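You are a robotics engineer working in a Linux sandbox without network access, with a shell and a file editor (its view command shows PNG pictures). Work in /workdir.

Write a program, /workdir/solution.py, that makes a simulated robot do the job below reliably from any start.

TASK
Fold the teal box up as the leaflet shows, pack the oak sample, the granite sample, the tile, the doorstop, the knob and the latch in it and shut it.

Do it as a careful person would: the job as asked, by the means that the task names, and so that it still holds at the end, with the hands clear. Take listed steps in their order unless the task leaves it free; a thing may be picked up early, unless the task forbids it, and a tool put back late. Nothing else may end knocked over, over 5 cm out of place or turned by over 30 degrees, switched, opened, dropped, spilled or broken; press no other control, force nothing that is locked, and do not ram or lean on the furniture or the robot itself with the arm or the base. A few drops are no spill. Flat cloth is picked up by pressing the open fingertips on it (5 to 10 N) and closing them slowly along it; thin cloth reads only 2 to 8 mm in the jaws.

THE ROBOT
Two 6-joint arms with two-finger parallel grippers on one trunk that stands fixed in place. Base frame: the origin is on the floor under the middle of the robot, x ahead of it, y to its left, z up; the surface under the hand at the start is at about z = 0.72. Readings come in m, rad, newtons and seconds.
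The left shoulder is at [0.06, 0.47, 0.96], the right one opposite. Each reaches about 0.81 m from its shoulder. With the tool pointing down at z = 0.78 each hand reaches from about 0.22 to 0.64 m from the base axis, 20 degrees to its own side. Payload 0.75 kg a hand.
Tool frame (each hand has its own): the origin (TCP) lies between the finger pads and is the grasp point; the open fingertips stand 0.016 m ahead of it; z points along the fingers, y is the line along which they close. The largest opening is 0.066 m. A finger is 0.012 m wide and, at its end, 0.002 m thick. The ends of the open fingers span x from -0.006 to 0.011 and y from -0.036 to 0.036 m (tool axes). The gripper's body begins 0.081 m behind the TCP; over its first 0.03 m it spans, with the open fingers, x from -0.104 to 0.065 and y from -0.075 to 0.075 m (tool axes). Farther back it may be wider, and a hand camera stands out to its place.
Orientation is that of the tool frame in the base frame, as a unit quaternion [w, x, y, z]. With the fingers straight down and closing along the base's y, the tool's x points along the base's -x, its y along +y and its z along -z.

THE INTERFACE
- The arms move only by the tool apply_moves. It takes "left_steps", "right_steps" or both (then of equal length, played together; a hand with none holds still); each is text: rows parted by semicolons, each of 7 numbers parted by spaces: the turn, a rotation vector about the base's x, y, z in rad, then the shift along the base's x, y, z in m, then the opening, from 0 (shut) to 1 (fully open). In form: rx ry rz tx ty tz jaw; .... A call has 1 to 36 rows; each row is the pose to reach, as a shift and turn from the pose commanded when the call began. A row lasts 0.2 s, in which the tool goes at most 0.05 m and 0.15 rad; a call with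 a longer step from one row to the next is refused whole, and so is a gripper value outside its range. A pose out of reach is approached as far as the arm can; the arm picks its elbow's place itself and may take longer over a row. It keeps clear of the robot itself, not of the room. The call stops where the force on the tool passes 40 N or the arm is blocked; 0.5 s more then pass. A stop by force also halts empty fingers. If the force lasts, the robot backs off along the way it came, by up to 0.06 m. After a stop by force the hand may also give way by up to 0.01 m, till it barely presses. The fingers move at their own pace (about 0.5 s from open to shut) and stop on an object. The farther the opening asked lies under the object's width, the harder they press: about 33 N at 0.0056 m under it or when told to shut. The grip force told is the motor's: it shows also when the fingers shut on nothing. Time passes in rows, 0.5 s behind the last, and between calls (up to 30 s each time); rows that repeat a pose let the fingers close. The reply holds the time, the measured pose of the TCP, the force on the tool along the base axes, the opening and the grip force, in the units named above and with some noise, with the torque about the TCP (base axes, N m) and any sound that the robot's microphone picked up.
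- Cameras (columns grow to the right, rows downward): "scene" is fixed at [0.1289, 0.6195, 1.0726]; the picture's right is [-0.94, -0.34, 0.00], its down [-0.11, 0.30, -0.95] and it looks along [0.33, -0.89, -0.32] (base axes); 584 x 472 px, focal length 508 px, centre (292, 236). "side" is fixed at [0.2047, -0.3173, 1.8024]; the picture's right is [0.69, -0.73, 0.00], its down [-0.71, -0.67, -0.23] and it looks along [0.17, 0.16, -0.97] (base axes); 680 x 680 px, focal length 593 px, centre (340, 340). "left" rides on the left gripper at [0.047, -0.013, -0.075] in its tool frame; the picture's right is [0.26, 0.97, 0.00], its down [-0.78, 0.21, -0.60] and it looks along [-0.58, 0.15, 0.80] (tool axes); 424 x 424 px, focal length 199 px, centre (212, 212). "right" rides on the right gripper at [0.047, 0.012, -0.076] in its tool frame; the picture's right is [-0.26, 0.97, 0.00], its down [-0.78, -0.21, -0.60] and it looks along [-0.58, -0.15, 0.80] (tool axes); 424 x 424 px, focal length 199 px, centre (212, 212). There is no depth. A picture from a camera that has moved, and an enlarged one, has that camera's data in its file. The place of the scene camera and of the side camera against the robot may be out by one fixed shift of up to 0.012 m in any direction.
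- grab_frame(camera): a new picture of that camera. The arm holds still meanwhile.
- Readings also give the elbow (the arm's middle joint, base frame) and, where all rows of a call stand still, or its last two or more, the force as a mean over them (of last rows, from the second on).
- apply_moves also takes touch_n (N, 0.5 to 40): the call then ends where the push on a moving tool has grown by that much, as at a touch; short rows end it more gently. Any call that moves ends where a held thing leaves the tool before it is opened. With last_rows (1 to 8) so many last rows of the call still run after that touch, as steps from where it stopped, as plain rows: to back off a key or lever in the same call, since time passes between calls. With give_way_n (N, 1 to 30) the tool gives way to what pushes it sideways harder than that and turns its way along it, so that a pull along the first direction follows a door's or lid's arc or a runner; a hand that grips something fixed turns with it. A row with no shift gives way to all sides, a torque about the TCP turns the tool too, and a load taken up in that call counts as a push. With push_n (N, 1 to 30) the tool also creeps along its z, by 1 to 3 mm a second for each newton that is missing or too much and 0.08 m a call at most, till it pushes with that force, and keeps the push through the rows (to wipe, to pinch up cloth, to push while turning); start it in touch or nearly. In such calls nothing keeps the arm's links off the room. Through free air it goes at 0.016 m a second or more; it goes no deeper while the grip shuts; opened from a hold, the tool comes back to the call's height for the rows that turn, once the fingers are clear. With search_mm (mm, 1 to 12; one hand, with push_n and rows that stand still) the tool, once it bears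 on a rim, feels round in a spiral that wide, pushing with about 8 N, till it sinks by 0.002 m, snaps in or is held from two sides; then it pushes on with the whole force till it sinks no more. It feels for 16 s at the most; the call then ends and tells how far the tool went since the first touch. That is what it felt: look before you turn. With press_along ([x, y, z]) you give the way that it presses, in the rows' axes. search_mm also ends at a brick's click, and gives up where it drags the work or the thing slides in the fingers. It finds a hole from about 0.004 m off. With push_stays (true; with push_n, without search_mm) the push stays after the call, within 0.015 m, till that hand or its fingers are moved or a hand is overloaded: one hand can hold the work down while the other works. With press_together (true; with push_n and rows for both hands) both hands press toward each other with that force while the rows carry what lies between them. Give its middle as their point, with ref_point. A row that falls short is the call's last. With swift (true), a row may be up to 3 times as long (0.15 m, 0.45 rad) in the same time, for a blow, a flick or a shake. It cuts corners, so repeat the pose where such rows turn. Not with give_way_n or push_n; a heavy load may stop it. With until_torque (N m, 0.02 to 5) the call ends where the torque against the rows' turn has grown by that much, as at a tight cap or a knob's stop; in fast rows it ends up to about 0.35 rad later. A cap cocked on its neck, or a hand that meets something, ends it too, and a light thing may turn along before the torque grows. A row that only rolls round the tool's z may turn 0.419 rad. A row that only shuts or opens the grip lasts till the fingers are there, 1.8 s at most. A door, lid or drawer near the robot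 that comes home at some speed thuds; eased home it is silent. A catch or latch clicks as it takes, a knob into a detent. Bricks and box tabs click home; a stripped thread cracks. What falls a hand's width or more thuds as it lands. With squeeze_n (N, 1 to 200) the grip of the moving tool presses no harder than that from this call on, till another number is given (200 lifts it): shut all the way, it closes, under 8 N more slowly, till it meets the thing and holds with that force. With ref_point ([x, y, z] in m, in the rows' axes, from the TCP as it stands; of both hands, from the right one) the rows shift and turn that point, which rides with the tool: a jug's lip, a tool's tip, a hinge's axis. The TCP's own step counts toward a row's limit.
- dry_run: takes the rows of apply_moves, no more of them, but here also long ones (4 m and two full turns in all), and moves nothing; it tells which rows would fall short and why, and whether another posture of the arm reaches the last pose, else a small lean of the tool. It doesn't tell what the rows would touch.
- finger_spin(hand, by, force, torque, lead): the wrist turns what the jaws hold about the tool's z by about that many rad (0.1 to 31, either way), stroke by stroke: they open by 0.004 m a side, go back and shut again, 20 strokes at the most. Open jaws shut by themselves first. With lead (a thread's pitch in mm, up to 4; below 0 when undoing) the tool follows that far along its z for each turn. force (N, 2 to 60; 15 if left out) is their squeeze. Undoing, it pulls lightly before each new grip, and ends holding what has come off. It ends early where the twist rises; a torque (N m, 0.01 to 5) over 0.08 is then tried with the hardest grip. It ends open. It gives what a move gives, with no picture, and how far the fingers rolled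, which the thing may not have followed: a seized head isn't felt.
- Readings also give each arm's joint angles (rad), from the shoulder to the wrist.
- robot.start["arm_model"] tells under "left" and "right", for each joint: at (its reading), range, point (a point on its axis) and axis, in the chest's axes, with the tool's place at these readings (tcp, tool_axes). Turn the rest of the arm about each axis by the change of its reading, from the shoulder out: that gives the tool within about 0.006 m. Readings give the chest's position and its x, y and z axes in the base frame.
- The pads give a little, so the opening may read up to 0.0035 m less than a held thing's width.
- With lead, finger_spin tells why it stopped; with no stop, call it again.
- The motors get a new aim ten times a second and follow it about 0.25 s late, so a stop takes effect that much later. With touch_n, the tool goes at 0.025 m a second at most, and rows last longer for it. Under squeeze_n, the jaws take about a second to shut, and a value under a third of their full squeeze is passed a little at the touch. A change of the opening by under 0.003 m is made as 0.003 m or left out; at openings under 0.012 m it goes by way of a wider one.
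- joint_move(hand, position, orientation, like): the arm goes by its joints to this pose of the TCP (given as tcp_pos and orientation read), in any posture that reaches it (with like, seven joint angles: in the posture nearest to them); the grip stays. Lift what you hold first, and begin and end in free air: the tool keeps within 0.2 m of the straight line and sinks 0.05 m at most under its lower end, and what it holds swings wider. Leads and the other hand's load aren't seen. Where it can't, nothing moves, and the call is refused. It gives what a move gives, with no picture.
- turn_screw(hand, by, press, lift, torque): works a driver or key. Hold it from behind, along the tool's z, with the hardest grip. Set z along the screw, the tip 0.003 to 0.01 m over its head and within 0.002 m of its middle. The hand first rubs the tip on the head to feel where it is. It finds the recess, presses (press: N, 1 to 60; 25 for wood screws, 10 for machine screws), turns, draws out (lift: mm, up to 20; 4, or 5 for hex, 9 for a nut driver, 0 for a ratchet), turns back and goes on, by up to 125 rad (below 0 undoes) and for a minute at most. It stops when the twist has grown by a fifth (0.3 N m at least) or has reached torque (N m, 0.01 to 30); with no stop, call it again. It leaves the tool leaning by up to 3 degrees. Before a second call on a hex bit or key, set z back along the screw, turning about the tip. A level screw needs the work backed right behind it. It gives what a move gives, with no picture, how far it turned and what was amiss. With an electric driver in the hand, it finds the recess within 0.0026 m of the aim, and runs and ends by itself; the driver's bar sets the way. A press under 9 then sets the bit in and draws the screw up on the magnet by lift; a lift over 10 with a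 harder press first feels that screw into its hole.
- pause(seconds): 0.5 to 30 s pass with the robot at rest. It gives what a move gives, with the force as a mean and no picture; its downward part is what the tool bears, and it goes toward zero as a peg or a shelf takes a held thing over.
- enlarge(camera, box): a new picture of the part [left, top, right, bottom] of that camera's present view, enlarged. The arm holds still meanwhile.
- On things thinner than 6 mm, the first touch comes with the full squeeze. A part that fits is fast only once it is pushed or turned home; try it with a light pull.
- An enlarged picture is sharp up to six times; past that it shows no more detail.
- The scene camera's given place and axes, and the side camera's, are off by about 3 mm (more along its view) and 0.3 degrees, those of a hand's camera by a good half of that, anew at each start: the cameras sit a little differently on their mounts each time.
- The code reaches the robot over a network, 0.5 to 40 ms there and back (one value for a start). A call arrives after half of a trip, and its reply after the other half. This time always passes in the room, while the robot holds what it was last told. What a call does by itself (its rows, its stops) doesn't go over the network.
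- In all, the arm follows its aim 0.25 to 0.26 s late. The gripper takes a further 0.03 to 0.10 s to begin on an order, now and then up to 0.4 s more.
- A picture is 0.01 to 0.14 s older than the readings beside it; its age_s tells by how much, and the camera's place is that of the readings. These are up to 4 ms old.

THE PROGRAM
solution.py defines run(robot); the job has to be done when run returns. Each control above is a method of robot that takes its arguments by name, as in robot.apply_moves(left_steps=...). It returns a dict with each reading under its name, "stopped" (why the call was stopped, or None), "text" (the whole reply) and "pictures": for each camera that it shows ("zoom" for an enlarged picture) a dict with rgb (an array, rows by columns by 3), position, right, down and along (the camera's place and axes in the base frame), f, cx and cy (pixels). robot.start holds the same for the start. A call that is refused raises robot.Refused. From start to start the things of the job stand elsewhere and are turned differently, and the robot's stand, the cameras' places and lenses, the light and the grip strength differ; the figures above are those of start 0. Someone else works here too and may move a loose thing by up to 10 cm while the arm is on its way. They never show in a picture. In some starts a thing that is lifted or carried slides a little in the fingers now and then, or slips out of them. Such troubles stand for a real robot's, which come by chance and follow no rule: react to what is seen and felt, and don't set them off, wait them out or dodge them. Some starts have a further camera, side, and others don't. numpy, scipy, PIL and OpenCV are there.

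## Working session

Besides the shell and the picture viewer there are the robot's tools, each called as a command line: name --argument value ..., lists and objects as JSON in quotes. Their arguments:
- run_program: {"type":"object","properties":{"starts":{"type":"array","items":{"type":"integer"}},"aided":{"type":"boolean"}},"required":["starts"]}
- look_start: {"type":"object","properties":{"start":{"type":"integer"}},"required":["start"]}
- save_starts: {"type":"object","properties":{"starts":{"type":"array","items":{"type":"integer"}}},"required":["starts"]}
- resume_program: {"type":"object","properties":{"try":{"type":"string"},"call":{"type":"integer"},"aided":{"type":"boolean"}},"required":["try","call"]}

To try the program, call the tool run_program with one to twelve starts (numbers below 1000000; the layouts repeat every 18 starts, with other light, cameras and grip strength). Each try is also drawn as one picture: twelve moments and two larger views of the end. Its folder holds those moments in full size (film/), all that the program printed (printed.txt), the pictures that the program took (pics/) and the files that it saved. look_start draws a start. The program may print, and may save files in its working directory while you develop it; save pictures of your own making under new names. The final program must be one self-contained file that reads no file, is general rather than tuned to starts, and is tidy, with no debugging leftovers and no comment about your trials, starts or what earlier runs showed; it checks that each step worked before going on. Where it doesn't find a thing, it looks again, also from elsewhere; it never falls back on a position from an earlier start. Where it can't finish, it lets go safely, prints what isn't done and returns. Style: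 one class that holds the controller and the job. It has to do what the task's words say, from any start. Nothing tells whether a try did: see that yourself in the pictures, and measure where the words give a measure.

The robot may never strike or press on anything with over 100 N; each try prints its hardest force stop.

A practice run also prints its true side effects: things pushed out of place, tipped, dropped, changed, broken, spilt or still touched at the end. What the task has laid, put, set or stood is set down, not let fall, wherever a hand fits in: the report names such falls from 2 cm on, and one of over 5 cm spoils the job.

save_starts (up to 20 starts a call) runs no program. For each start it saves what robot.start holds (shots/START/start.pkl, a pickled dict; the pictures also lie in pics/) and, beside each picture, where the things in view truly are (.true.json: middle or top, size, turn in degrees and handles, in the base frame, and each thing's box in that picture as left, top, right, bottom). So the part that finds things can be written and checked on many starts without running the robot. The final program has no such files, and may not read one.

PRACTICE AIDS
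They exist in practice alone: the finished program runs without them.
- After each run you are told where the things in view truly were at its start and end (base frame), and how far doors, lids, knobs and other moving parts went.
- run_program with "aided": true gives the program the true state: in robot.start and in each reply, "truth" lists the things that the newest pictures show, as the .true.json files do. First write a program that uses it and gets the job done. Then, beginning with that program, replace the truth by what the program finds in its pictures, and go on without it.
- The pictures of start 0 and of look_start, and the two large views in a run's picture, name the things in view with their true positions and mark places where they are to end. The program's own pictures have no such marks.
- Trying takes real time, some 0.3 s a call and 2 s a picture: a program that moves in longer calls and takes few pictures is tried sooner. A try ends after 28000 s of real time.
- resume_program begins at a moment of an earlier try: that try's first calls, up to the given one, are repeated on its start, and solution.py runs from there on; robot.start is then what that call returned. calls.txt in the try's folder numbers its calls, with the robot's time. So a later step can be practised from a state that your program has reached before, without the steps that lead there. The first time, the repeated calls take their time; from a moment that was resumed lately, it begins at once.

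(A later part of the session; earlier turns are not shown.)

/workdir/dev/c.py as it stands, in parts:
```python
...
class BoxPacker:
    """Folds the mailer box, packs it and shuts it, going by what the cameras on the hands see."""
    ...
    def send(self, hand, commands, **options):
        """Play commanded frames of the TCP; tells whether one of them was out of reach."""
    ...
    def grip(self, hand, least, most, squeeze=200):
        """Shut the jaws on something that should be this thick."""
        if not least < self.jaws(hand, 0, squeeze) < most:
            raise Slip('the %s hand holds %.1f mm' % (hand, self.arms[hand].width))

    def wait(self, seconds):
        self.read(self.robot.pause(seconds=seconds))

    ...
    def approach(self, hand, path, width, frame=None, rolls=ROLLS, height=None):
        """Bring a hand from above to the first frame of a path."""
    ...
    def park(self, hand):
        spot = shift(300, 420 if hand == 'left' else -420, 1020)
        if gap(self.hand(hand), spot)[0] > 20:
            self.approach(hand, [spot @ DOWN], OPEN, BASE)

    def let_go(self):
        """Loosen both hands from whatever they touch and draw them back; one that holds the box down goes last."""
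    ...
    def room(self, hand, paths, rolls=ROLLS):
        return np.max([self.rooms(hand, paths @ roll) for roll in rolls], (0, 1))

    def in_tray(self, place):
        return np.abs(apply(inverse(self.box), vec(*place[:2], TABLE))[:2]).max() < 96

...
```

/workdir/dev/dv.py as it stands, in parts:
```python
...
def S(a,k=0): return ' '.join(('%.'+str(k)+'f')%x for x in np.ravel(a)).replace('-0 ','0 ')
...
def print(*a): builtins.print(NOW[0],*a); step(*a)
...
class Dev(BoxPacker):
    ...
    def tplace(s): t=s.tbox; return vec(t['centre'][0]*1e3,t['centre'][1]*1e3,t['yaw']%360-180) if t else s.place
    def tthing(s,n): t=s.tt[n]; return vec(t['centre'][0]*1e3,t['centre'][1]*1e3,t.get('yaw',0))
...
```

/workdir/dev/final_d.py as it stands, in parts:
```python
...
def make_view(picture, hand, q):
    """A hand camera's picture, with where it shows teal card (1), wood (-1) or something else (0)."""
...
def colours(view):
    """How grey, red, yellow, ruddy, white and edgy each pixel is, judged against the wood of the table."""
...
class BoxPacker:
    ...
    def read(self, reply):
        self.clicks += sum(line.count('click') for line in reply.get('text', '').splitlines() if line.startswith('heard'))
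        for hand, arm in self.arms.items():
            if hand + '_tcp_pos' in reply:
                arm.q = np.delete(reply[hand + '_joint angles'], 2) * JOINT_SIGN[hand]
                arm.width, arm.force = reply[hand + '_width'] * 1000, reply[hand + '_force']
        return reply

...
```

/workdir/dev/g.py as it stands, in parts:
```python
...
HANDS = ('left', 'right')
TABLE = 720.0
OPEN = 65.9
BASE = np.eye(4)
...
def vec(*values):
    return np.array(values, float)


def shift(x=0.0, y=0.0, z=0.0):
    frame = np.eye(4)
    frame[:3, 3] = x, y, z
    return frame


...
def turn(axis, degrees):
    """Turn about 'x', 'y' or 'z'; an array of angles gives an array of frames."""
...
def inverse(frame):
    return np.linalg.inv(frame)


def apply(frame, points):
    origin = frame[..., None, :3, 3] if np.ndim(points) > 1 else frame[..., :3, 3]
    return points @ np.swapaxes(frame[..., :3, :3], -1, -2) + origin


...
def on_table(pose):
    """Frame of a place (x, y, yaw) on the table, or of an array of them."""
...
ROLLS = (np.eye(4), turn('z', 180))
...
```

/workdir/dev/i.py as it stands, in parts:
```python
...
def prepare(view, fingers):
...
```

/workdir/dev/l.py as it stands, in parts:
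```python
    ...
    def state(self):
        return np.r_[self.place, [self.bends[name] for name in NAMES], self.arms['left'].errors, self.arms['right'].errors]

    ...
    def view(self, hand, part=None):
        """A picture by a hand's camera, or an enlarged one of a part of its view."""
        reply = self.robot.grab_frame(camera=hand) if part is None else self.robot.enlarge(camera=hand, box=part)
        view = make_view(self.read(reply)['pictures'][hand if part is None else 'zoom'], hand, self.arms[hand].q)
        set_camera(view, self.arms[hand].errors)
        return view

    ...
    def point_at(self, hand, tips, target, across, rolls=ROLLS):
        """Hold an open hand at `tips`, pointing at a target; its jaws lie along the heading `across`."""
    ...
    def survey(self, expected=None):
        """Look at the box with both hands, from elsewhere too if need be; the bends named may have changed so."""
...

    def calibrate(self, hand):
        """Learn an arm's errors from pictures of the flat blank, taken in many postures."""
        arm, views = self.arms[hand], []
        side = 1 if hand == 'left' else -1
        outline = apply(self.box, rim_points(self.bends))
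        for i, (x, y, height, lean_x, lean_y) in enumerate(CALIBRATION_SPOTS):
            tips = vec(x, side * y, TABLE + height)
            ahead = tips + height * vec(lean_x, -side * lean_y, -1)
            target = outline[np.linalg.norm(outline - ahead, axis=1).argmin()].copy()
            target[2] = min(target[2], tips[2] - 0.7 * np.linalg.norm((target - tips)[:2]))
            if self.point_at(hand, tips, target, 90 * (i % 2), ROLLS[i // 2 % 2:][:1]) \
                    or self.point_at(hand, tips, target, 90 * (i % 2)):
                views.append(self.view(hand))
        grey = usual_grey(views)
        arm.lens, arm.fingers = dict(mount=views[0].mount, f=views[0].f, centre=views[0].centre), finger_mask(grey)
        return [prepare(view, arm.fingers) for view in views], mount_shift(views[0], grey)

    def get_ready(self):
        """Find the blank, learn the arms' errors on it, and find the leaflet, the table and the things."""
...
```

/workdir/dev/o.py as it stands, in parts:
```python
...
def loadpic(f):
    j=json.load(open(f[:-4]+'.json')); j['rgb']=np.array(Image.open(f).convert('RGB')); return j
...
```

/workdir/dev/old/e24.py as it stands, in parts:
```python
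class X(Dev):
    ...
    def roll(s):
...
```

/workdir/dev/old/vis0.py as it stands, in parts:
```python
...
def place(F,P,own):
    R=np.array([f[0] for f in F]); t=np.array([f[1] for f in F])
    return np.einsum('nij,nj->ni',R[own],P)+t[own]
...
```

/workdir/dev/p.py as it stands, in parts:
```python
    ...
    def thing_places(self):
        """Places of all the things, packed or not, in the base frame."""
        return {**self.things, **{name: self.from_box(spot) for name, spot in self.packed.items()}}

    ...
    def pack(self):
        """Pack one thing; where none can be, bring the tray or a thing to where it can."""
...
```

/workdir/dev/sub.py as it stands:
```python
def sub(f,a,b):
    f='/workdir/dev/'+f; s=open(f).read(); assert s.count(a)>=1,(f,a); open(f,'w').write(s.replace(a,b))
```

```bash
cd /workdir/dev && cat show.py ends.py x_slip.py; cat dv.py
```

```text
"""show.py run call [call..]: the views with the state that was believed just after"""
exec(open('/workdir/dev/o.py').read())
R=glob.glob('/workdir/runs/%s*'%sys.argv[1])[0]; L=pickle.load(open(R+'/log.pkl','rb')); rec=[r for r in L['rec'] if 'n' in r]
pics=sorted(f for f in glob.glob(R+'/pics/*.png') if '/000_' not in f)
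def getview(n):
    i=[r['n'] for r in rec].index(n); r=rec[i]; v=make_view(loadpic(pics[i+len(pics)-len(rec)]),r['hand'],r['q']); set_camera(v,r['state'][ERRORS[r['hand']]]); return v,r
def true_state(r):
    s=r['state'].copy(); s[PLACE]=r['tplace']; s[BENDS]=[r['tb'].get(n,0) for n in NAMES]; return s
if __name__=='__main__' and len(sys.argv)>2:
    ims=[]
    for a in sys.argv[2:]:
        v,r=getview(int(a.rstrip('t'))); s=true_state(r) if a[-1]=='t' else r['state']
        ims.append(draw(v,s,1.4*424/v.image.shape[0],a+' %s %.2f %d'%(r['by'],*agreement([v],state_frames(s)))))
    grid(ims,3,'/tmp/a.png')
"""ends.py RUN: montage of the shut boxes in the last film frames"""
import sys,glob,cv2,numpy as np
tiles=[]
for d in sorted(glob.glob('/workdir/runs/%s*'%sys.argv[1])):
    im=cv2.imread(sorted(glob.glob(d+'/film/*.png'))[-1]); hsv=cv2.cvtColor(im,cv2.COLOR_BGR2HSV)
    m=((hsv[...,0]>75)&(hsv[...,0]<100)&(hsv[...,1]>90)).astype('uint8'); m[:im.shape[0]//3]=0
    n,l,s,c=cv2.connectedComponentsWithStats(cv2.morphologyEx(m,cv2.MORPH_CLOSE,np.ones((7,7))))
    x,y=c[1+s[1:,4].argmax()].astype(int); im=cv2.copyMakeBorder(im,90,90,90,90,0)
    t=cv2.resize(im[y+30:y+150,x:x+180],None,fx=2.2,fy=2.2,interpolation=cv2.INTER_CUBIC)
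    cv2.putText(t,d.split('start')[-1],(4,20),0,0.7,(0,0,255),2); tiles.append(t)
while len(tiles)%4: tiles.append(tiles[0]*0)
cv2.imwrite('/tmp/a.png',np.vstack([np.hstack(tiles[i:i+4]) for i in range(0,len(tiles),4)]))
def work(s):
    s.get_ready(); n='knob'
    spots=[vec(335,60,0),vec(335,20,0)]
    for i in range(12):
        s.line=''; sq=(25,8)[i%2]
        s.grip=lambda h,a,b,squeeze=0: BoxPacker.grip(s,h,15,40,sq)
        plan=s.plan_move(n,np.array([spots[i%2]+(0,0,a) for a in range(0,360,45)]))
        if plan is None: print('no plan'); break
        p0=s.tthing(n)
        try: s.move_thing(plan); print(i,sq,'ok',s.line)
        except Slip as e:
            s.let_go(); s.wait(3); s.look_for_things(); print(i,sq,str(e)[:50],S(p0),'->',S(s.tthing(n)),{k:v for k,v in s.tt[n].items() if k in('tilt','centre')},s.line)
Dev.work=work


import pickle,base64,zlib,time,traceback,builtins
np.set_printoptions(precision=1, suppress=True, linewidth=200)
TN={'front wall':'front','wall top':'rim','inner wall':'inner','back wall':'back','lid':'lid','lid flap':'tuck'}
for a_,m_ in(('left','+'),('right','-')): TN.update({a_+' side':'side'+m_,a_+' front ear':'front ear'+m_,a_+' back ear':'back ear'+m_,a_+' lid wing':'wing'+m_})
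def short(n): return n.replace('front e','fe').replace('back e','be').replace('ar','').replace('side','s').replace('wing','w')
def S(a,k=0): return ' '.join(('%.'+str(k)+'f')%x for x in np.ravel(a)).replace('-0 ','0 ')
FULL=open('full.txt','w')
def log(*a): builtins.print(*a,file=FULL,flush=True)
STEPS=open('steps.txt','w')
def step(*a): builtins.print(*a,file=STEPS,flush=True); log(*a)
def print(*a): builtins.print(NOW[0],*a); step(*a)
NOW=[0]; import random; DICE=random.SystemRandom()
class Counting:
    def __init__(s,r,n): s.r=r; s.n=n; s.start=r.start; s.Refused=r.Refused
    def __getattr__(s,k):
        def f(**kw):
            out=getattr(s.r,k)(**kw); s.n+=1; return out
        return f
class Dev(BoxPacker):
    tb=None; rec=[]; stop_at=None; line=''; armed=False
    def read(s,r):
        super().read(r)
        if s.tb is None: s.tb={}; s.shown={}; s.tbox=None; s.tt={}
        for t in r.get('truth',[]) or []:
            t['t']=r.get('t')
            if 'now' in t: s.tb[TN[t['name'][9:]]]=t['now']
            elif t['name']=='teal box': s.tbox=t
            elif t['name'] in KINDS: s.tt[t['name']]=t
        for l in r.get('text','').split('\n'):
            if l.startswith('heard'): log('   !',l[:100]); s.line+=' <'+l[7:30]+'>'
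        if r.get('stopped'): log('   STOP',r['stopped'])
        if 'out of reach' in r.get('text',''): log('   REACH',[l[:200] for l in r['text'].split('\n') if 'reach' in l],{h:S(a.q,2)+' want '+S(getattr(a,'want',0),2) for h,a in s.arms.items()})
        s.t=r.get('t',0); s.F={h:r.get(h+'_force',(0,0,0)) for h in HANDS}
        return r
    def tplace(s): t=s.tbox; return vec(t['centre'][0]*1e3,t['centre'][1]*1e3,t['yaw']%360-180) if t else s.place
    def tthing(s,n): t=s.tt[n]; return vec(t['centre'][0]*1e3,t['centre'][1]*1e3,t.get('yaw',0))
    def changed(s):
        ch={short(n):v for n,v in s.tb.items() if abs(v-s.shown.get(n,0))>1.5}; s.shown.update({n:v for n,v in s.tb.items() if short(n) in ch})
        out=' '.join('%s %.0f'%x for x in ch.items())
        for n in s.packed:
            if n in s.tt and s.tt[n].get('t')==s.tbox.get('t'):
                p=apply(inverse(on_table(s.tplace())),vec(*s.tthing(n)[:2],0))[:2]
                if np.linalg.norm(p-s.shown.get(n,0))>3: s.shown[n]=p; out+=' %s(%s)'%(n[:4],S(p))
        return out
    def wrong(s,k=4): return ' '.join('%s %.0f/%.0f'%(short(n),s.bends[n],v) for n,v in s.tb.items() if abs(v-s.bends[n])>k)
    def note(s,text,hand):
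        a=s.arms[hand]; B=inverse(s.box); e=(B@s.hand(hand)-B@s.aim(hand))[:3,3]; d=B[:3,:3]@np.r_[(s.tplace()-s.place)[:2],0]
        log(f"    {s.robot.n} {hand[0]} {text} w{a.width:.1f} e[{S(e)}] F[{S(B[:3,:3]@s.F[hand])}] box[{S([d[0],d[1],s.tplace()[2]-s.place[2],s.tbox['tilt'] if s.tbox else 0])}]",s.changed())
    def move(s,hand,*a,**k):
        try: super().move(hand,*a,**k)
        finally: s.note('move',hand)
        if 'FAULTS' in STOP and s.armed and DICE.random()<0.02:
            s.armed=False; f=[x for x in traceback.extract_stack() if x.name not in('move','perform','work','run','<module>')][-3:]
            raise Slip('TEST FAULT %d '%s.robot.n+' '.join('%s:%d'%(x.name,x.lineno) for x in f))
    def jaws(s,hand,width,*a,**k):
        if k.get('squeeze',99)<7: w=super().jaws(hand,width,*a,**k); s.note('jaws %d soft'%width,hand); return w
        w=super().jaws(hand,width,*a,**k); s.note('jaws %d'%width,hand)
        if width==0: s.line+=' w%.1f'%w
        return w
    def let_go(s): s.armed=False; super().let_go()
    def rim_grip(s,front,rim,out=1.3): return BoxPacker.rim_grip(front,rim,out+float((STOP+' OUT=0').split('OUT=')[1].split()[0]))
    def wait(s,t): super().wait(t); s.note('wait','right')
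    def view(s,hand,part=None):
        v=super().view(hand,part); s.rec.append(dict(n=s.robot.n,hand=hand,q=v.q,zoom=part is not None,state=s.state(),tb=dict(s.tb),tplace=s.tplace(),tt={n:s.tthing(n) for n in s.tt},by=traceback.extract_stack()[-2].name)); return v
    def glance(s,hand):
        p=s.place.copy()
        try: super().glance(hand)
        finally: log('   %d glance by[%s] err[%s]'%(s.robot.n,S(s.place-p,1),S(s.place-s.tplace(),1)),s.wrong(2.5))
    def spot(s,hand,name):
        p=s.things[name].copy(); r=super().spot(hand,name)
        e=r-s.tthing(name) if name in s.tt else r*0; e[2]=(e[2]+90)%180-90
        log('   %d spot %s by[%s] err[%s]'%(s.robot.n,name,S(r-p,1),S(e,1))); s.line+=' %s:%s[%s]'%(name[:4],hand[0],S(e[:2 if KINDS[name].round else 3])); return r
    def survey(s,expected=None):
        p=s.place.copy(); MATCH.clear(); s.rec.append(dict(survey=expected,state=s.state()))
        try: super().survey(expected)
        finally:
            e=s.place-s.tplace(); log('   %d survey at[%s] by[%s] err[%s] agree[%s]'%(s.robot.n,S(s.place),S(s.place-p),S(e,1),S(MATCH,2)),s.wrong(2.5))
            if np.abs(e).max()>3 or s.wrong(7) or len(MATCH)>2: s.line+=' (%d err[%s] %s a[%s])'%(s.robot.n,S(e),s.wrong(7),S(MATCH,2))
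    def place_from(s,hand):
        p=super().place_from(hand); log('   place_from',S(p-s.place,1),S(p-s.tplace(),1)); return p
    def slide(s,p):
        super().slide(p); s.line+=' >[%s]'%S(s.place)
    def look_for_things(s,*a):
        try: return super().look_for_things(*a)
        finally:
            out=[]
            for n,p in s.thing_places().items():
                e=p-s.tthing(n) if n in s.tt else p*0; e[2]=(e[2]+90)%180-90; out.append('%s[%s]'%(n[:4],S(e[:2 if KINDS[n].round else 3])))
            s.line+=' things '+' '.join(out)
    def get_ready(s):
        if STATE:
            s.__dict__.update(pickle.loads(zlib.decompress(base64.b64decode(STATE)))); s.robot.n=s.calls; s.rec=[]
            if 'MID' in STOP:
                s.tb=None; s.read(s.robot.start); s.read(s.robot.grab_frame(camera='scene')); s.place=s.tplace()
                for n in s.things:
                    if n in s.tt: s.things[n]=s.tthing(n)
                for h in HANDS: s.lose_track(h); s.arms[h].jaw=0 if s.arms[h].width<10 else s.arms[h].width
                s.let_go(); s.survey({'side-':82,'front ear-':89,'back ear-':89}); print('mid',s.place,s.wrong(0))
            if 'FRESH' in STOP:
                s.tb=None; s.read(s.robot.start)
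                for h in HANDS: s.lose_track(h); s.arms[h].jaw=s.arms[h].width
                s.survey({n:s.bends[n] for n in WINGS+('tuck','back','lid')}); print('fresh',s.place,s.wrong(0))
            return
        super().get_ready()
        step(s.robot.n,'ready [%s] err[%s] leaflet[%s]'%(S(s.place),S(s.place-s.tplace(),1),S(s.leaflet[:2,3])),s.line)
    def perform(s,action,args,bends):
        s.calls=NOW[0]=s.robot.n; s.line=''; before=dict(s.tb or s.bends); est=dict(s.bends)
        keep={k:v for k,v in s.__dict__.items() if k not in('robot','rec')}
        open('state_%d.txt'%s.calls,'wb').write(base64.b64encode(zlib.compress(pickle.dumps(keep))))
        name=action.__name__+' '+','.join(map(short,args))
        if action.__name__ in STOP: raise SystemExit
        log('==',s.calls,name); s.armed=True
        try: super().perform(action,args,bends)
        finally:
            now=s.tb or s.bends
            step(s.calls,name+s.line,'|',' '.join('%s %.0f'%(short(n),v) for n,v in now.items() if abs(v-before.get(n,0))>3))
MATCH=[]; match0=match
def match(*a):
    r=match0(*a); MATCH.append(r.agreement); return r
def run(robot):
    b=Dev(Counting(robot,0)); b.stop_at=STOP
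    try: b.work()
    except SystemExit: pass
    finally:
        pickle.dump(dict(rec=b.rec,fingers={h:getattr(a,'fingers',None) for h,a in b.arms.items()}),open('log.pkl','wb'))
        print('END calls',b.robot.n,'t %.0f cpu %.0f'%(b.t,time.process_time()),{n[:4]:S(apply(inverse(on_table(b.tplace())),vec(*b.tthing(n)[:2],b.tt[n]['centre'][2]*1e3))) for n in b.tt if n in b.packed},' '.join('%s %.0f'%(short(n),b.tb.get(n,0)) for n in('front','back','lid','tuck','wing+','wing-')))
```

```bash
cd /workdir/runs && python3 -c "
import cv2,numpy as np
fs=['103_start162/pics/654_left.png','103_start162/pics/672_zoom.png','103_start162/pics/675_right.png','103_start169/pics/760_right.png']
ims=[cv2.resize(cv2.imread(f),(500,500)) for f in fs]
cv2.imwrite('/tmp/a.png',np.vstack([np.hstack(ims[:2]),np.hstack(ims[2:])]))
"; grep -l "left the tool" */printed.txt | wc -l; grep -H "pack did not" */printed.txt | cut -c1-110 | sed 's/printed.txt//' | tail -70
```

```text
33
077_start64/:602 pack did not work: the left hand met something on its way
077_start68/:399 pack did not work: the left hand holds 0.0 mm
079_start77/:513 pack did not work: the left hand holds 0.0 mm
079_start82/:619 pack did not work: the right hand met something on its way
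079_start87/:606 pack did not work: the left hand holds 45.3 mm
079_start87/:637 pack did not work: the left hand holds 45.1 mm
079_start87/:663 pack did not work: the left hand holds 45.1 mm
080_start82/:612 pack did not work: stopped in row 1 (left hand): the held thing left the tool; the
081_start92/:614 pack did not work: the left hand holds 0.0 mm
081_start93/:544 pack did not work: the left hand holds 0.0 mm
081_start95/:560 pack did not work: stopped in row 6 (left hand): the held thing left the tool; the
081_start96/:510 pack did not work: stopped in row 1 (left hand): the held thing left the tool; the
081_start98/:534 pack did not work: stopped in row 6 (left hand): the held thing left the tool; the
081_start98/:582 pack did not work: stopped in row 6 (left hand): the held thing left the tool; the
082_start105/:pack did not work: the left hand holds 0.0 mm
082_start105/:pack did not work: no hand can take the knob
082_start105/:pack did not work: no hand can take the knob
082_start105/:pack did not work: no hand can take the knob
082_start105/:pack did not work: no hand can take the knob
082_start105/:pack did not work: no hand can take the knob
082_start105/:pack did not work: no hand can take the knob
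082_start105/:pack did not work: no hand can take the knob
082_start105/:pack did not work: no hand can take the knob
082_start105/:pack did not work: no hand can take the knob
082_start105/:pack did not work: no hand can take the knob
082_start105/:pack did not work: no hand can take the knob or the granite sample
082_start106/:pack did not work: stopped in row 1 (right hand): the force on the tool passed its li
082_start106/:pack did not work: stopped in row 6 (right hand): the held thing left the tool; the c
082_start107/:pack did not work: the left hand holds 0.0 mm
082_start110/:pack did not work: the left hand holds 0.0 mm
082_start110/:pack did not work: the left hand met something on its way
082_start113/:pack did not work: the left hand holds 0.0 mm
082_start113/:pack did not work: the knob is not where it was
083_start92/:646 pack did not work: the left hand holds 0.0 mm
084_start106/:450 pack did not work: the left hand holds 0.0 mm
085_start109/:520 pack did not work: the box is not where it was
085_start114/:544 pack did not work: the left hand holds 0.0 mm
085_start118/:578 pack did not work: stopped in row 9 (left hand): the held thing left the tool; th
093_start119/:611 pack did not work: TEST FAULT 617 pack:1871 move_thing:1808 lift_over:1824
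093_start120/:578 pack did not work: TEST FAULT 619 pack:1871 move_thing:1808 lift_over:1846
093_start120/:658 pack did not work: TEST FAULT 672 pack:1871 move_thing:1808 lift_over:1829
093_start120/:770 pack did not work: stopped in row 8 (left hand): the held thing left the tool; th
093_start122/:469 pack did not work: TEST FAULT 492 pack:1871 move_thing:1808 lift_over:1837
093_start122/:574 pack did not work: stopped in row 6 (left hand): the held thing left the tool; th
094_start126/:pack did not work: stopped in row 5 (left hand): the held thing left the tool; the co
094_start128/:pack did not work: stopped in row 6 (right hand): the held thing left the tool; the c
094_start132/:pack did not work: the left hand holds 0.0 mm
094_start133/:pack did not work: the left hand holds 0.0 mm
094_start134/:pack did not work: the left hand holds 0.0 mm
096_start135/:474 pack did not work: the right hand met something on its way
096_start136/:520 pack did not work: stopped in row 7 (left hand): the held thing left the tool; th
096_start139/:592 pack did not work: the left hand holds 0.0 mm
096_start140/:406 pack did not work: the left hand holds 0.0 mm
096_start140/:563 pack did not work: the tile is not where it was
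096_start142/:468 pack did not work: stopped in row 1 (right hand): the force on the tool passed it
099_start144/:441 pack did not work: the left hand holds 0.0 mm
099_start144/:577 pack did not work: the latch is not where it was
099_start145/:677 pack did not work: the granite sample is not where it was
099_start145/:693 pack did not work: the granite sample is not where it was
099_start145/:708 pack did not work: the left hand met something on its way
100_start145/:677 pack did not work: the granite sample is not where it was
102_start154/:pack did not work: a pose was out of reach
102_start154/:pack did not work: the left hand holds 0.0 mm
102_start156/:pack did not work: the doorstop is not where it was
102_start157/:pack did not work: the left hand holds 0.0 mm
102_start158/:pack did not work: the left hand holds 0.0 mm
102_start158/:pack did not work: stopped in row 7 (left hand): the held thing left the tool; the co
103_start162/:pack did not work: stopped in row 9 (left hand): the held thing left the tool; the co
103_start163/:pack did not work: the left hand holds 0.0 mm
103_start164/:pack did not work: the right hand holds 0.0 mm
```

View /tmp/a.png

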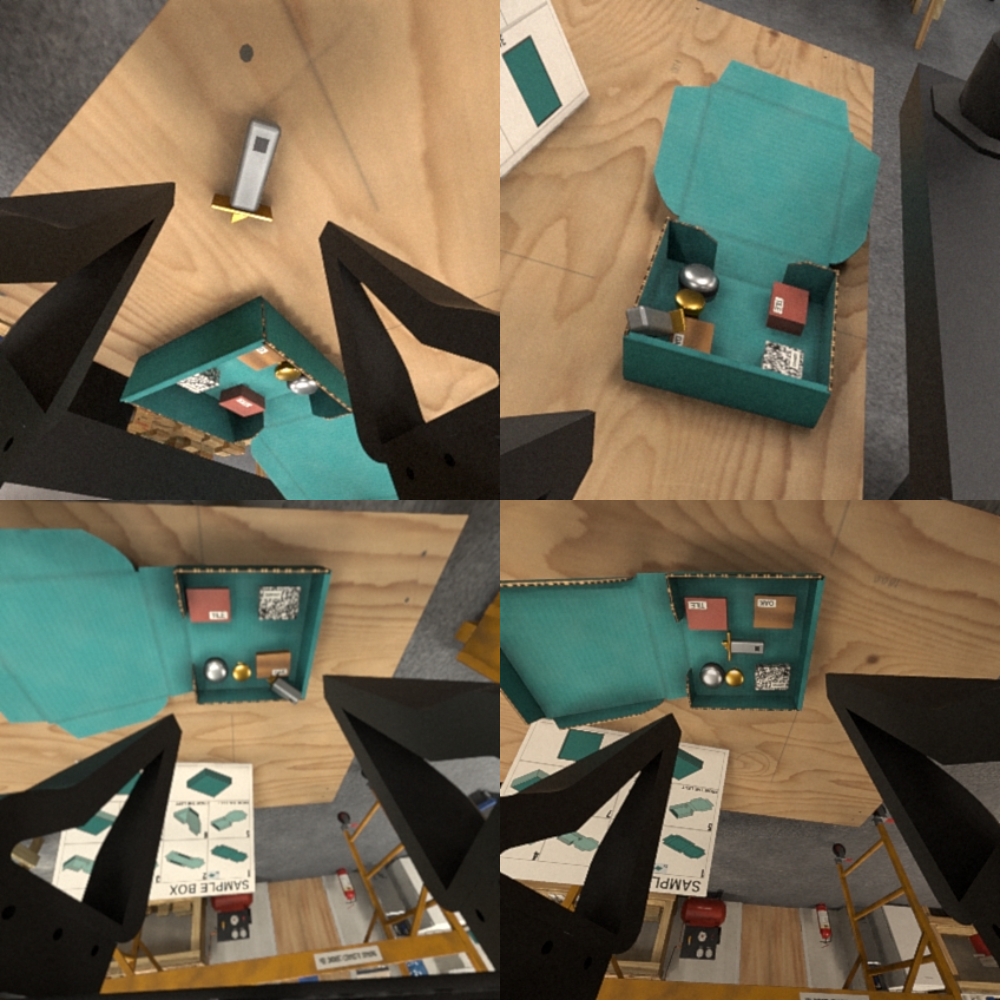

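```bash
cd /workdir && cat > solution.py <<'EOF'
import numpy as np
from scipy.spatial.transform import Rotation as R
def show(tag,r):
    print(tag,{k:r[k] for k in ('left_tcp_pos','left_width','left_grip_force','left_force')})
    M=R.from_quat(np.roll(r['left_orientation'],-1)).as_matrix(); print(' axes',M.T.round(2).tolist())
    for t in r.get('truth') or []:
        if t['name']=='latch': print(' ',{k:v for k,v in t.items() if k in('centre','yaw','tilt','size')},'in tool',(M.T@(np.array(t['centre'])-r['left_tcp_pos'])*1000).round(1))
def run(robot):
    show('start',robot.start)
    show('pic',robot.grab_frame(camera='left'))
    robot.enlarge(camera='left',box=[110,100,310,300])
    robot.grab_frame(camera='scene')
EOF
```

```text
(no output)
```

resume_program --try "103_start162" --call 609 --aided true

```text
start 162: the program crashed; ended at 1109 s after 1 calls; force stops 0; side effects: sb latch is still touched; picture: runs/104_start162/film.png
truly, at the start (base frame, m): teal box middle [0.379, -0.295, 0.721], turned 168.0 degrees; oak sample middle [0.353, 0.124, 0.729], turned -48.0 degrees; teal box inside top [0.378, -0.296, 0.723], turned 168.0 degrees; granite sample middle [0.447, 0.144, 0.729], turned -120.0 degrees; tile middle [0.473, 0.002, 0.729], turned -15.0 degrees; doorstop middle [0.322, -0.05, 0.731], turned 122.0 degrees; knob middle [0.556, -0.05, 0.731], turned 93.0 degrees; latch middle [0.618, 0.115, 0.73], turned -141.0 degrees; teal box front wall middle [0.405, -0.171, 0.721], turned to -0.0 degrees (shut 90.0, open 0.0); teal box wall top middle [0.411, -0.144, 0.721], turned to -0.0 degrees (shut 90.0, open 0.0); teal box right front ear middle [0.287, -0.144, 0.721], turned to -0.0 degrees (shut 90.0,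 open 0.0); teal box inner wall middle [0.417, -0.117, 0.721], turned to 0.0 degrees (shut 90.0, open 0.0); teal box right side middle [0.26, -0.269, 0.721], turned to 0.0 degrees (shut 90.0, open 0.0); teal box left front ear middle [0.524, -0.196, 0.721], turned to -0.0 degrees (shut 90.0, open 0.0); teal box left side middle [0.497, -0.32, 0.721], turned to 0.0 degrees (shut 90.0, open 0.0); teal box back wall middle [0.352, -0.418, 0.721], turned to -0.0 degrees (shut 90.0, open 0.0)
truly, at the end (base frame, m): teal box middle [0.354, -0.031, 0.721], turned -179.0 degrees; oak sample middle [0.401, 0.014, 0.732], turned 91.0 degrees; teal box inside top [0.354, -0.032, 0.723], turned -179.0 degrees; granite sample middle [0.3, 0.013, 0.732], turned -89.0 degrees; tile middle [0.303, -0.091, 0.732], turned 91.0 degrees; doorstop middle [0.407, -0.09, 0.734], turned -36.0 degrees; knob middle [0.408, -0.044, 0.734], turned 142.0 degrees; latch middle [0.517, 0.177, 0.824], turned -142.0 degrees; teal box left front ear middle [0.42, 0.069, 0.746], turned to 89.6 degrees (shut 90.0, open 0.0); teal box wall top middle [0.353, 0.068, 0.771], turned to 89.2 degrees (shut 90.0, open 0.0); teal box front wall middle [0.353, 0.071, 0.746], turned to 89.4 degrees (shut 90.0, open 0.0); teal box inner wall middle [0.353, 0.064, 0.747], turned to 90.0 degrees (shut 90.0, open 0.0); teal box lid flap middle [0.357, -0.375, 0.821], turned to 0.0 degrees (shut 90.0, open 0.0); teal box left side middle [0.451, -0.03, 0.746], turned to 89.1 degrees (shut 90.0, open 0.0); teal box right front ear middle [0.285, 0.067, 0.746], turned to 89.6 degrees (shut 90.0, open 0.0); teal box right lid wing middle [0.245, -0.271, 0.779], turned to 0.4 degrees (shut 90.0, open 0.0)
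truly, parts that move: teal box front wall turns from 90 (shut) to 0 (open) degrees: -0 at the start, -3 to 91.1 on the way, 89.4 at the end; teal box wall top turns from 90 (shut) to 0 (open) degrees: -0 at the start, -0.2 to 100.6 on the way, 89.2 at the end; teal box right front ear turns from 90 (shut) to 0 (open) degrees: -0 at the start, -3 to 157.5 on the way, 89.6 at the end; teal box inner wall turns from 90 (shut) to 0 (open) degrees: 0 at the start, 0 to 109.7 on the way, 90 at the end; teal box right side turns from 90 (shut) to 0 (open) degrees: 0 at the start, -0.1 to 136.8 on the way, 89.1 at the end; teal box left front ear turns from 90 (shut) to 0 (open) degrees: -0 at the start, -7.3 to 157.4 on the way, 89.6 at the end; teal box left side turns from 90 (shut) to 0 (open) degrees: 0 at the start, -0.8 to 139 on the way, 89.1 at the end; teal box back wall turns from 90 (shut) to 0 (open) degrees: -0 at the start, -0.7 to 24.2 on the way, 23.7 at the end
start {'left_tcp_pos': [0.5206, 0.1775, 0.832], 'left_width': 0.0192, 'left_grip_force': 23.0, 'left_force': [3.8, -2.4, -2.9]}
 axes [[0.79, 0.61, 0.05], [0.61, -0.8, 0.02], [0.05, 0.01, -1.0]]
  {'centre': [0.517, 0.177, 0.824], 'size': [0.069, 0.044, 0.02], 'yaw': -142.0, 'tilt': 1} in tool [-3.5 -1.9  7.8]
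Traceback (most recent call last):
  File "solution.py", line 10, in run
    show('pic',robot.grab_frame(camera='left'))
    ~~~~^^^^^^^^^^^^^^^^^^^^^^^^^^^^^^^^^^^^^^^
  File "solution.py", line 4, in show
    print(tag,{k:r[k] for k in ('left_tcp_pos','left_width','left_grip_force','left_force')})
                 ~^^^
KeyError: 'left_tcp_pos'
```

```bash
cd /workdir/dev && ./mk final; cd ../runs; for f in $(grep -l "pack did not work: stopped.*left the tool" */printed.txt); do d=$(dirname $f); [ -f $d/full.txt ] || continue; echo "## $d"; python3 - $d <<'EOF'
import sys,re
L=open(sys.argv[1]+'/full.txt').read().split('\n'); step=''
for i,l in enumerate(L):
    if l.startswith('=='): step=l
    if 'STOP' in l and 'left the tool' in l and 'pack' in step:
        j=max(k for k in range(i) if 'spot' in L[k])
        print('  ',L[j].split('by')[0].strip(),'|',' ; '.join(' '.join(x.split()[:4]) for x in L[max(i-3,j+1):i]),'|',l[18:32],'|',' '.join(L[i+1].split()[:4]))
EOF
done
```

```text
## 053_start6
   413 spot doorstop | 416 r move w65.9 ; 419 r move w65.9 ; 420 r jaws 0 |  row 3 (right  | 421 r move w0.0
## 056_start6
   450 spot doorstop | 456 r move w65.6 ; 457 r jaws 0 ; 458 r move w41.8 |  row 3 (right  | pack did not work:
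## 058_start1
   500 spot knob | 506 r move w66.0 ; 507 r jaws 0 ; ! heard: thud |  row 3 (right  | 508 r move w0.0
## 076_start55
   495 spot knob | 498 r move w66.0 ; 501 r move w66.0 ; 502 r jaws 0 |  row 7 (right  | 503 r move w5.5
## 080_start82
   616 spot latch | 624 l jaws 0 ; 625 l move w19.1 ; ! heard: thud |  row 1 (left h | pack did not work:
## 081_start95
   564 spot granite sample | 569 l jaws 0 ; 570 l move w41.8 ; ! heard: thud |  row 6 (left h | pack did not work:
## 081_start96
   514 spot oak sample | 520 l move w65.8 ; 521 l jaws 0 ; 522 l move w40.8 |  row 1 (left h | pack did not work:
## 081_start98
   538 spot doorstop | 543 l move w66.0 ; 544 l move w66.0 ; 545 l jaws 0 |  row 6 (left h | 546 l move w0.0
   586 spot granite sample | 588 l move w66.0 ; 591 l move w65.8 ; 592 l jaws 0 |  row 6 (left h | 593 l move w0.0
## 085_start118
   582 spot granite sample | 590 l move w65.8 ; 591 l jaws 0 ; 592 l move w41.4 |  row 9 (left h | pack did not work:
## 093_start120
   774 spot tile | 776 l move w66.1 ; 778 l move w66.1 ; 779 l jaws 0 |  row 8 (left h | 780 l move w0.0
## 093_start122
   578 spot latch | 580 l move w41.8 ; 583 l move w41.8 ; 584 l jaws 0 |  row 6 (left h | 585 l move w0.0
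## 096_start136
   524 spot knob | 525 l move w53.9 ; 528 l move w53.9 ; 529 l jaws 0 |  row 7 (left h | 530 l move w16.9
```

```bash
cd /workdir/dev
cat o.py st.py | cut -c1-200; grep -h " pack" ../runs/099_start14[3467]/steps.txt ../runs/099_start150/steps.txt| cut -c1-60 | tr '\n' ';'; python3 - <<'EOF'
exec(open('/workdir/dev/o.py').read())
rows=[]
for f,box in (('103_start162/pics/675_right.png',(150,40,300,190)),('103_start169/pics/760_right.png',(130,40,280,190)),('103_start162/pics/672_zoom.png',None)):
    v=make_view(loadpic('/workdir/runs/'+f),'right',np.zeros(6)); c=colours(v)
    n=v.image.shape[0]; x0,y0,x1,y1=box or (int(.22*n),int(.38*n),int(.72*n),int(.88*n))
    t=[v.image[...,::-1].astype('uint8')]+[cv2.cvtColor((l*255).astype('uint8'),cv2.COLOR_GRAY2BGR) for l in c[:4]]
    rows.append(np.hstack([cv2.resize(x[y0:y1,x0:x1],(280,280)) for x in t]))
cv2.imwrite('/tmp/a.png',np.vstack(rows))
EOF
```

```text
import json,glob,sys,os,time,pickle
from PIL import Image
for f_ in('g.py','v.py','w.py','i.py'):
    if os.path.exists('/workdir/dev/'+f_): exec(compile(open('/workdir/dev/'+f_).read(),f_,'exec'))
np.set_printoptions(precision=1,suppress=True,linewidth=200)
def loadpic(f):
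    j=json.load(open(f[:-4]+'.json')); j['rgb']=np.array(Image.open(f).convert('RGB')); return j
def grid(ims,cols,out):
    H=max(i.shape[0] for i in ims); W=max(i.shape[1] for i in ims)
    ims=[np.pad(i,((0,H-i.shape[0]),(0,W-i.shape[1]),(0,0))) for i in ims]; ims+=[ims[0]*0]*(-len(ims)%cols)
    Image.fromarray(np.vstack([np.hstack(ims[i:i+cols]) for i in range(0,len(ims),cols)])).save(out)
def draw(view,state,k=1.5,text=''):
    im=cv2.resize(np.clip(view.image,0,255).astype('u1'),None,fx=k,fy=k,interpolation=cv2.INTER_CUBIC)
    set_camera(view,state[ERRORS[view.hand]]); e=teal_edges(view,state_frames(state))
    if len(e.points):
        o,t=edge_offsets(view,e,2)
        for u,oo,tt,ol in zip(e.pixels,o,t,e.outline): cv2.circle(im,tuple(np.round((u+.5)*k-.5).astype(int)),1,((255,255,0) if ol else (255,255,255)) if tt and abs(oo)<1 else (255,0,0),-1)
    cv2.putText(im,text,(3,14),0,.5,(255,255,0),1)
    return im
"""st.py: load a saved state of a run into a BoxPacker without a robot"""
import pickle,base64,zlib,glob,sys,numpy as np
exec(compile(''.join(open('/workdir/dev/'+f).read() for f in 'g.py v.py w.py i.py c.py l.py j.py p.py s.py'.split()),'all','exec'))
np.set_printoptions(precision=1,suppress=True,linewidth=200)
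def state(run,n):
    b=BoxPacker.__new__(BoxPacker); b.__dict__.update(pickle.loads(zlib.decompress(base64.b64decode(open(glob.glob('/workdir/runs/%s*'%run)[0]+'/state_%d.txt'%n).read())))); return b
491 pack  tile:l[1 -3 -1] w41.5 | ;513 pack  w2.0 >[400 0 8] w2.0 >[400 0 8] gran:l[-4 0 1] w41;566 pack  oak :l[-1 -2 2] w41.2 | ;588 pack  latc:l[-2 -4 -0] w19.1 | ;610 pack  door:l[-8 -7] w40.0 | ;633 pack  w2.9 >[410 40 0] knob:l[-1 -4] w29.0 | ;The box is folded, packed and shut.;418 pack  gran:l[-2 -2 1] w41.3 | ;441 pack  oak :l[0 2 1] w0.0 (456 err[0 4 0] rim 81/88 inner;461 pack  tile:l[-2 4 1] w41.3 | ;479 pack  knob:r[3 4] w29.0 | ;501 pack  w2.6 >[330 -40 0] (518 err[1 3 0] rim 81/88 inner ;538 pack  w2.6 >[340 -20 0] (554 err[2 4 -0] rim 81/88 inner;577 pack  (587 err[1 4 0] rim 81/88 inner 98/91 a[0.98 0.98];592 pack  latc:l[2 0 0] w0.0 | ;604 pack  latc:l[-4 -2 -0] w19.1 (632 err[1 4 0] rim 81/88 i;The box is folded, packed and shut.;600 pack  gran:l[3 3 -0] w41.5 | ;623 pack  door:r[-1 1] w42.8 | ;644 pack  w3.0 >[340 -20 0] (663 err[0 2 -1] rim 81/90 inner;683 pack  knob:l[0 3] w29.3 | ;704 pack  latc:l[0 -16 -1] w19.3 | ;725 pack  tile:l[1 2 -0] w41.4 (751 err[0 3 -0] rim 81/90 in;The box is folded, packed and shut.;409 pack  gran:l[-10 -3 0] w41.5 | ;431 pack  knob:l[-11 -3] w28.5 | ;455 pack  latc:l[-6 -2 -0] w19.2 | ;476 pack  w2.8 >[390 20 0] (495 err[-11 -3 0] rim 81/90 inne;518 pack  tile:l[-7 -5 0] w41.2 | ;539 pack  oak :l[-8 -1 1] w40.9 (565 err[-10 -3 0] rim 81/90;The box is folded, packed and shut.;417 pack  tile:l[-1 0 1] w41.3 | ;439 pack  knob:l[-1 -2] w31.0 | ;462 pack  w2.9 >[340 -40 8] (482 err[0 2 -0] rim 81/89 inner;504 pack  latc:l[0 -1 1] w19.2 | ;528 pack  door:l[-4 -2] w42.2 | ;554 pack  oak :l[0 0 1] w41.0 (580 err[-2 2 0] rim 81/89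 inn;The box is folded, packed and shut.;
```

View /tmp/a.png

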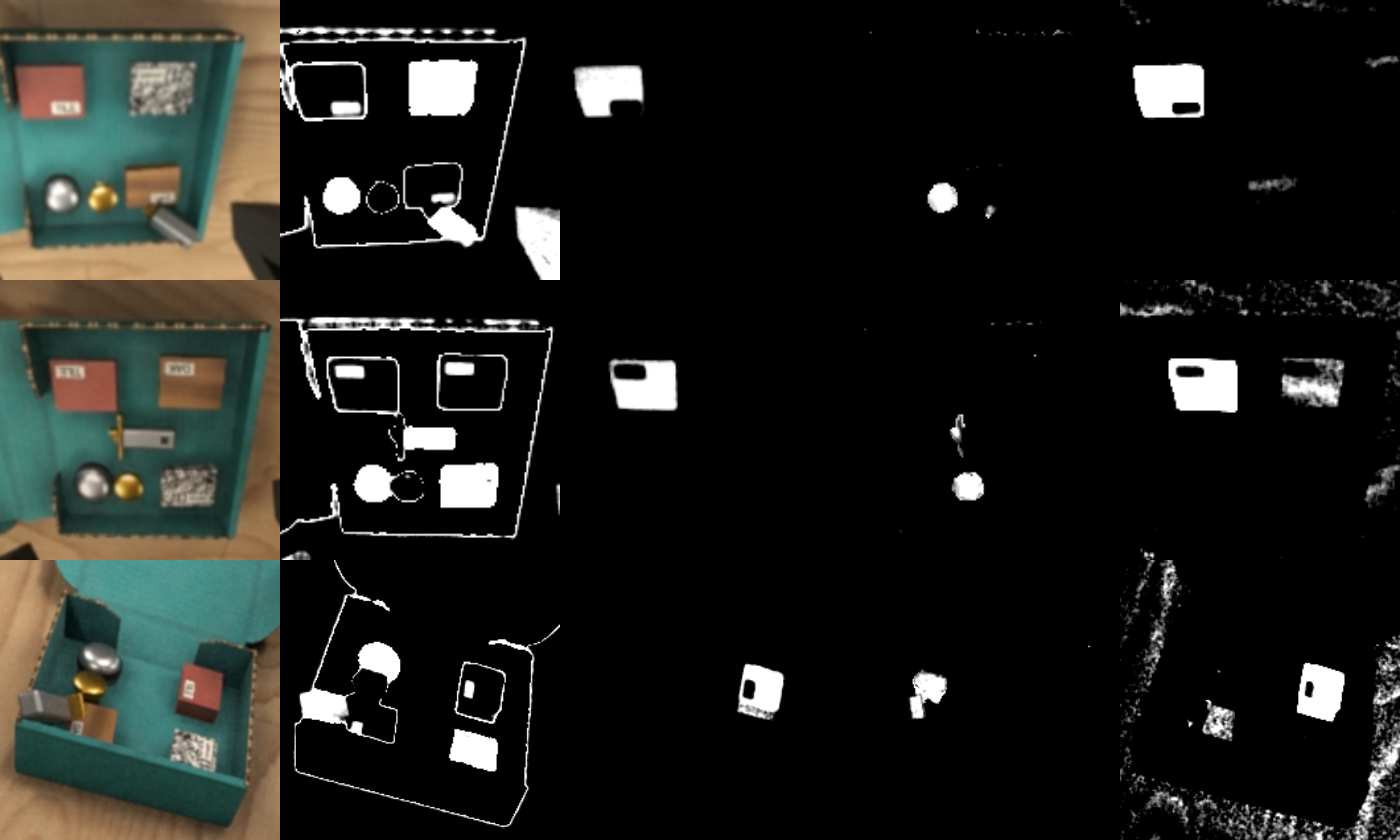

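```bash
cd /workdir/dev && mkdir -p keep_d && cp g.py v.py w.py i.py c.py l.py j.py p.py s.py dv.py keep_d/ && python3 - <<'EOF'
from sub import sub
sub('l.py','''    def calibrate(self, hand):''','''    def views_round(self, place):
        """Slanting views of a place on the table, from as many sides as the hands get to."""
        target, views = vec(*place[:2], TABLE + 20), {}
        for hand, headings in (('left', (180, 120, 60, 0)), ('right', (0, -60, -120, 180))):
            self.park(HANDS[hand == 'left'])
            for heading, out in itertools.product(headings, (120, 50)):
                tips = target + apply(turn('z', heading), vec(out, 0, 165))
                if heading not in views and self.point_at(hand, tips, target, heading + 90):
                    views[heading] = prepare(self.view(hand), self.arms[hand].fingers)
        return list(views.values())

    def calibrate(self, hand):''')
EOF
cat > x_drop.py <<'EOF'
def test_drop(s,hand,grip):
    """dev: let the held thing go somewhere on the last part of its way"""
    arm=s.arms[hand]; here=s.hand(hand)[:3,3]; goal=grip[:3,3]; d=(here-goal)[:2]; d=d/np.linalg.norm(d)*min(np.linalg.norm(d),DICE.uniform(0,110))
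    g=shift(d[0],d[1],DICE.uniform(88,105))@grip@turn('x',DICE.uniform(-8,8))@turn('y',DICE.uniform(-8,8))
    if s.room(hand,g[None],ROLLS[:1])<0: g=shift(d[0],d[1],90)@grip
    s.approach(hand,[g],0,BASE,ROLLS[:1],height=92); arm.jaw=OPEN; s.send(hand,[arm.command]); s.wait(1)
def work(s):
    s.get_ready(); out=[]
    def carry(hand,grip):
        if not s.in_tray(grip[:3,3]) or len(s.packed)<1: return BoxPacker.carry(s,hand,grip)
        test_drop(s,hand,grip); s.at=s.hand(hand)[:3,3]; raise KeyError
    s.carry=carry; lo=s.lift_over
    def lift_over(plan,take): s.name=plan.name; lo(plan,take)
    s.lift_over=lift_over
    for _ in range(12):
        if not s.things: break
        try: s.pack()
        except Slip as e: print(e); s.let_go(); s.survey()
        except KeyError:
            n=s.name; s.survey(); views=s.views_round(s.at); s.read(s.robot.grab_frame(camera='side')); t=s.tt[n]; p=s.tthing(n)
            s.things.pop(n); out.append(dict(name=n,views=[{k:(x.astype('float16') if k=='image' else x) for k,x in v.__dict__.items() if k in('image','shows','camera','f','centre','fingers')} for v in views],state=s.state(),others=s.thing_places(),at=s.at,tt={k:dict(v) for k,v in s.tt.items()},tplace=s.tplace()))
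            for m in list(s.packed)+[n]:
                p=s.tthing(m); s.packed[m]=vec(*apply(inverse(on_table(s.tplace())),vec(*p[:2],TABLE))[:2],p[2]-s.tplace()[2])
            print(n,S(s.packed[n]),'z %.0f'%(t['centre'][2]*1e3-720),'tilt',t.get('tilt'),'off %.0f'%np.linalg.norm(p[:2]-s.at[:2]),len(views))
    pickle.dump(out,open('drops.pkl','wb'))
Dev.work=work
EOF
./mk dev "" 099_start147 409 && cat x_drop.py >> ../solution.py
```

```text
(no output)
```

resume_program --try "099_start147" --call 409 --aided true

```text
start 147: the program ran to its end; ended at 1239 s after 287 calls; force stops 0; side effects: sb knob was dropped, not set down; sb tile was dropped, not set down; sb stop was dropped, not set down; tile was let fall 9 cm into its place; doorstop was let fall 8 cm into its place; knob was let fall 9 cm into its place; picture: runs/105_start147/film.png
truly, at the start (base frame, m): teal box middle [0.367, -0.092, 0.721], turned -158.0 degrees; oak sample middle [0.277, 0.293, 0.729], turned 31.0 degrees; teal box inside top [0.368, -0.094, 0.723], turned -158.0 degrees; granite sample middle [0.437, 0.395, 0.729], turned -49.0 degrees; tile middle [0.593, 0.185, 0.729], turned 82.0 degrees; doorstop middle [0.347, 0.387, 0.731], turned 165.0 degrees; knob middle [0.327, 0.209, 0.731], turned -171.0 degrees; latch middle [0.418, 0.268, 0.73], turned 136.0 degrees; teal box front wall middle [0.319, 0.024, 0.721], turned to -0.0 degrees (shut 90.0, open 0.0); teal box wall top middle [0.308, 0.05, 0.721], turned to -0.0 degrees (shut 90.0, open 0.0); teal box left side middle [0.479, -0.046, 0.721], turned to 0.0 degrees (shut 90.0, open 0.0); teal box inner wall middle [0.298, 0.076, 0.721], turned to 0.0 degrees (shut 90.0, open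 0.0); teal box right side middle [0.255, -0.138, 0.721], turned to 0.0 degrees (shut 90.0, open 0.0); teal box left front ear middle [0.43, 0.072, 0.721], turned to -0.0 degrees (shut 90.0, open 0.0); teal box right front ear middle [0.207, -0.021, 0.721], turned to -0.0 degrees (shut 90.0, open 0.0); teal box back wall middle [0.415, -0.209, 0.721], turned to -0.0 degrees (shut 90.0, open 0.0)
truly, at the end (base frame, m): teal box middle [0.395, 0.018, 0.721], turned 179.0 degrees; oak sample middle [0.277, 0.293, 0.729], turned 31.0 degrees; teal box inside top [0.395, 0.017, 0.723], turned 179.0 degrees; granite sample middle [0.345, 0.064, 0.732], turned -91.0 degrees; tile middle [0.387, 0.002, 0.732], turned 91.0 degrees; doorstop middle [0.438, -0.024, 0.734], turned -99.0 degrees; knob middle [0.424, 0.037, 0.734], turned -53.0 degrees; latch middle [0.32, 0.363, 0.73], turned 33.0 degrees; teal box right lid wing middle [0.282, -0.22, 0.777], turned to 0.7 degrees (shut 90.0, open 0.0); teal box right back ear middle [0.325, -0.079, 0.746], turned to 89.9 degrees (shut 90.0, open 0.0); teal box lid middle [0.393, -0.218, 0.776], turned to -2.2 degrees (shut 90.0, open 0.0); teal box right side middle [0.299, 0.019, 0.746], turned to 89.1 degrees (shut 90.0, open 0.0); teal box back wall middle [0.394, -0.106, 0.731], turned to 23.4 degrees (shut 90.0, open 0.0); teal box lid flap middle [0.392, -0.327, 0.818], turned to 0.0 degrees (shut 90.0, open 0.0); teal box left back ear middle [0.464, -0.08, 0.746], turned to 90.2 degrees (shut 90.0, open 0.0); teal box left lid wing middle [0.504, -0.223, 0.777], turned to 0.3 degrees (shut 90.0, open 0.0)
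truly, parts that move: teal box front wall turns from 90 (shut) to 0 (open) degrees: -0 at the start, -2.2 to 90.5 on the way, 89.4 at the end; teal box wall top turns from 90 (shut) to 0 (open) degrees: -0 at the start, -0.1 to 103 on the way, 90.1 at the end; teal box left side turns from 90 (shut) to 0 (open) degrees: 0 at the start, 0 to 139.3 on the way, 89.3 at the end; teal box inner wall turns from 90 (shut) to 0 (open) degrees: 0 at the start, 0 to 108.7 on the way, 89 at the end; teal box right side turns from 90 (shut) to 0 (open) degrees: 0 at the start, -1 to 138.9 on the way, 89.1 at the end; teal box left front ear turns from 90 (shut) to 0 (open) degrees: -0 at the start, -8.2 to 158 on the way, 89.6 at the end; teal box right front ear turns from 90 (shut) to 0 (open) degrees: -0 at the start, -6.7 to 158.8 on the way, 89.6 at the end; teal box back wall turns from 90 (shut) to 0 (open) degrees: -0 at the start, -0.6 to 25 on the way, 23.4 at the end
0 knob 29 18 -53 z 14 tilt 0 off 16 5
0 tile -8 -16 92 z 12 tilt 0 off 8 5
0 doorstop 44 -41 -98 z 14 tilt 0 off 12 5
0 stopped in row 7 (left hand): the held thing left the tool; the commanded pose is now the measured one
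0 END calls 696 t 0 cpu 13 {'gran': '-51 45 12', 'tile': '-8 -16 12', 'door': '44 -41 14', 'knob': '29 20 14'} front 89 back 23 lid -2 tuck 0 w+ 0 w- 1
```

```bash
cd /workdir/dev && ./mk dev "" 099_start150 417 && cat x_drop.py >> ../solution.py
```

```text
(no output)
```

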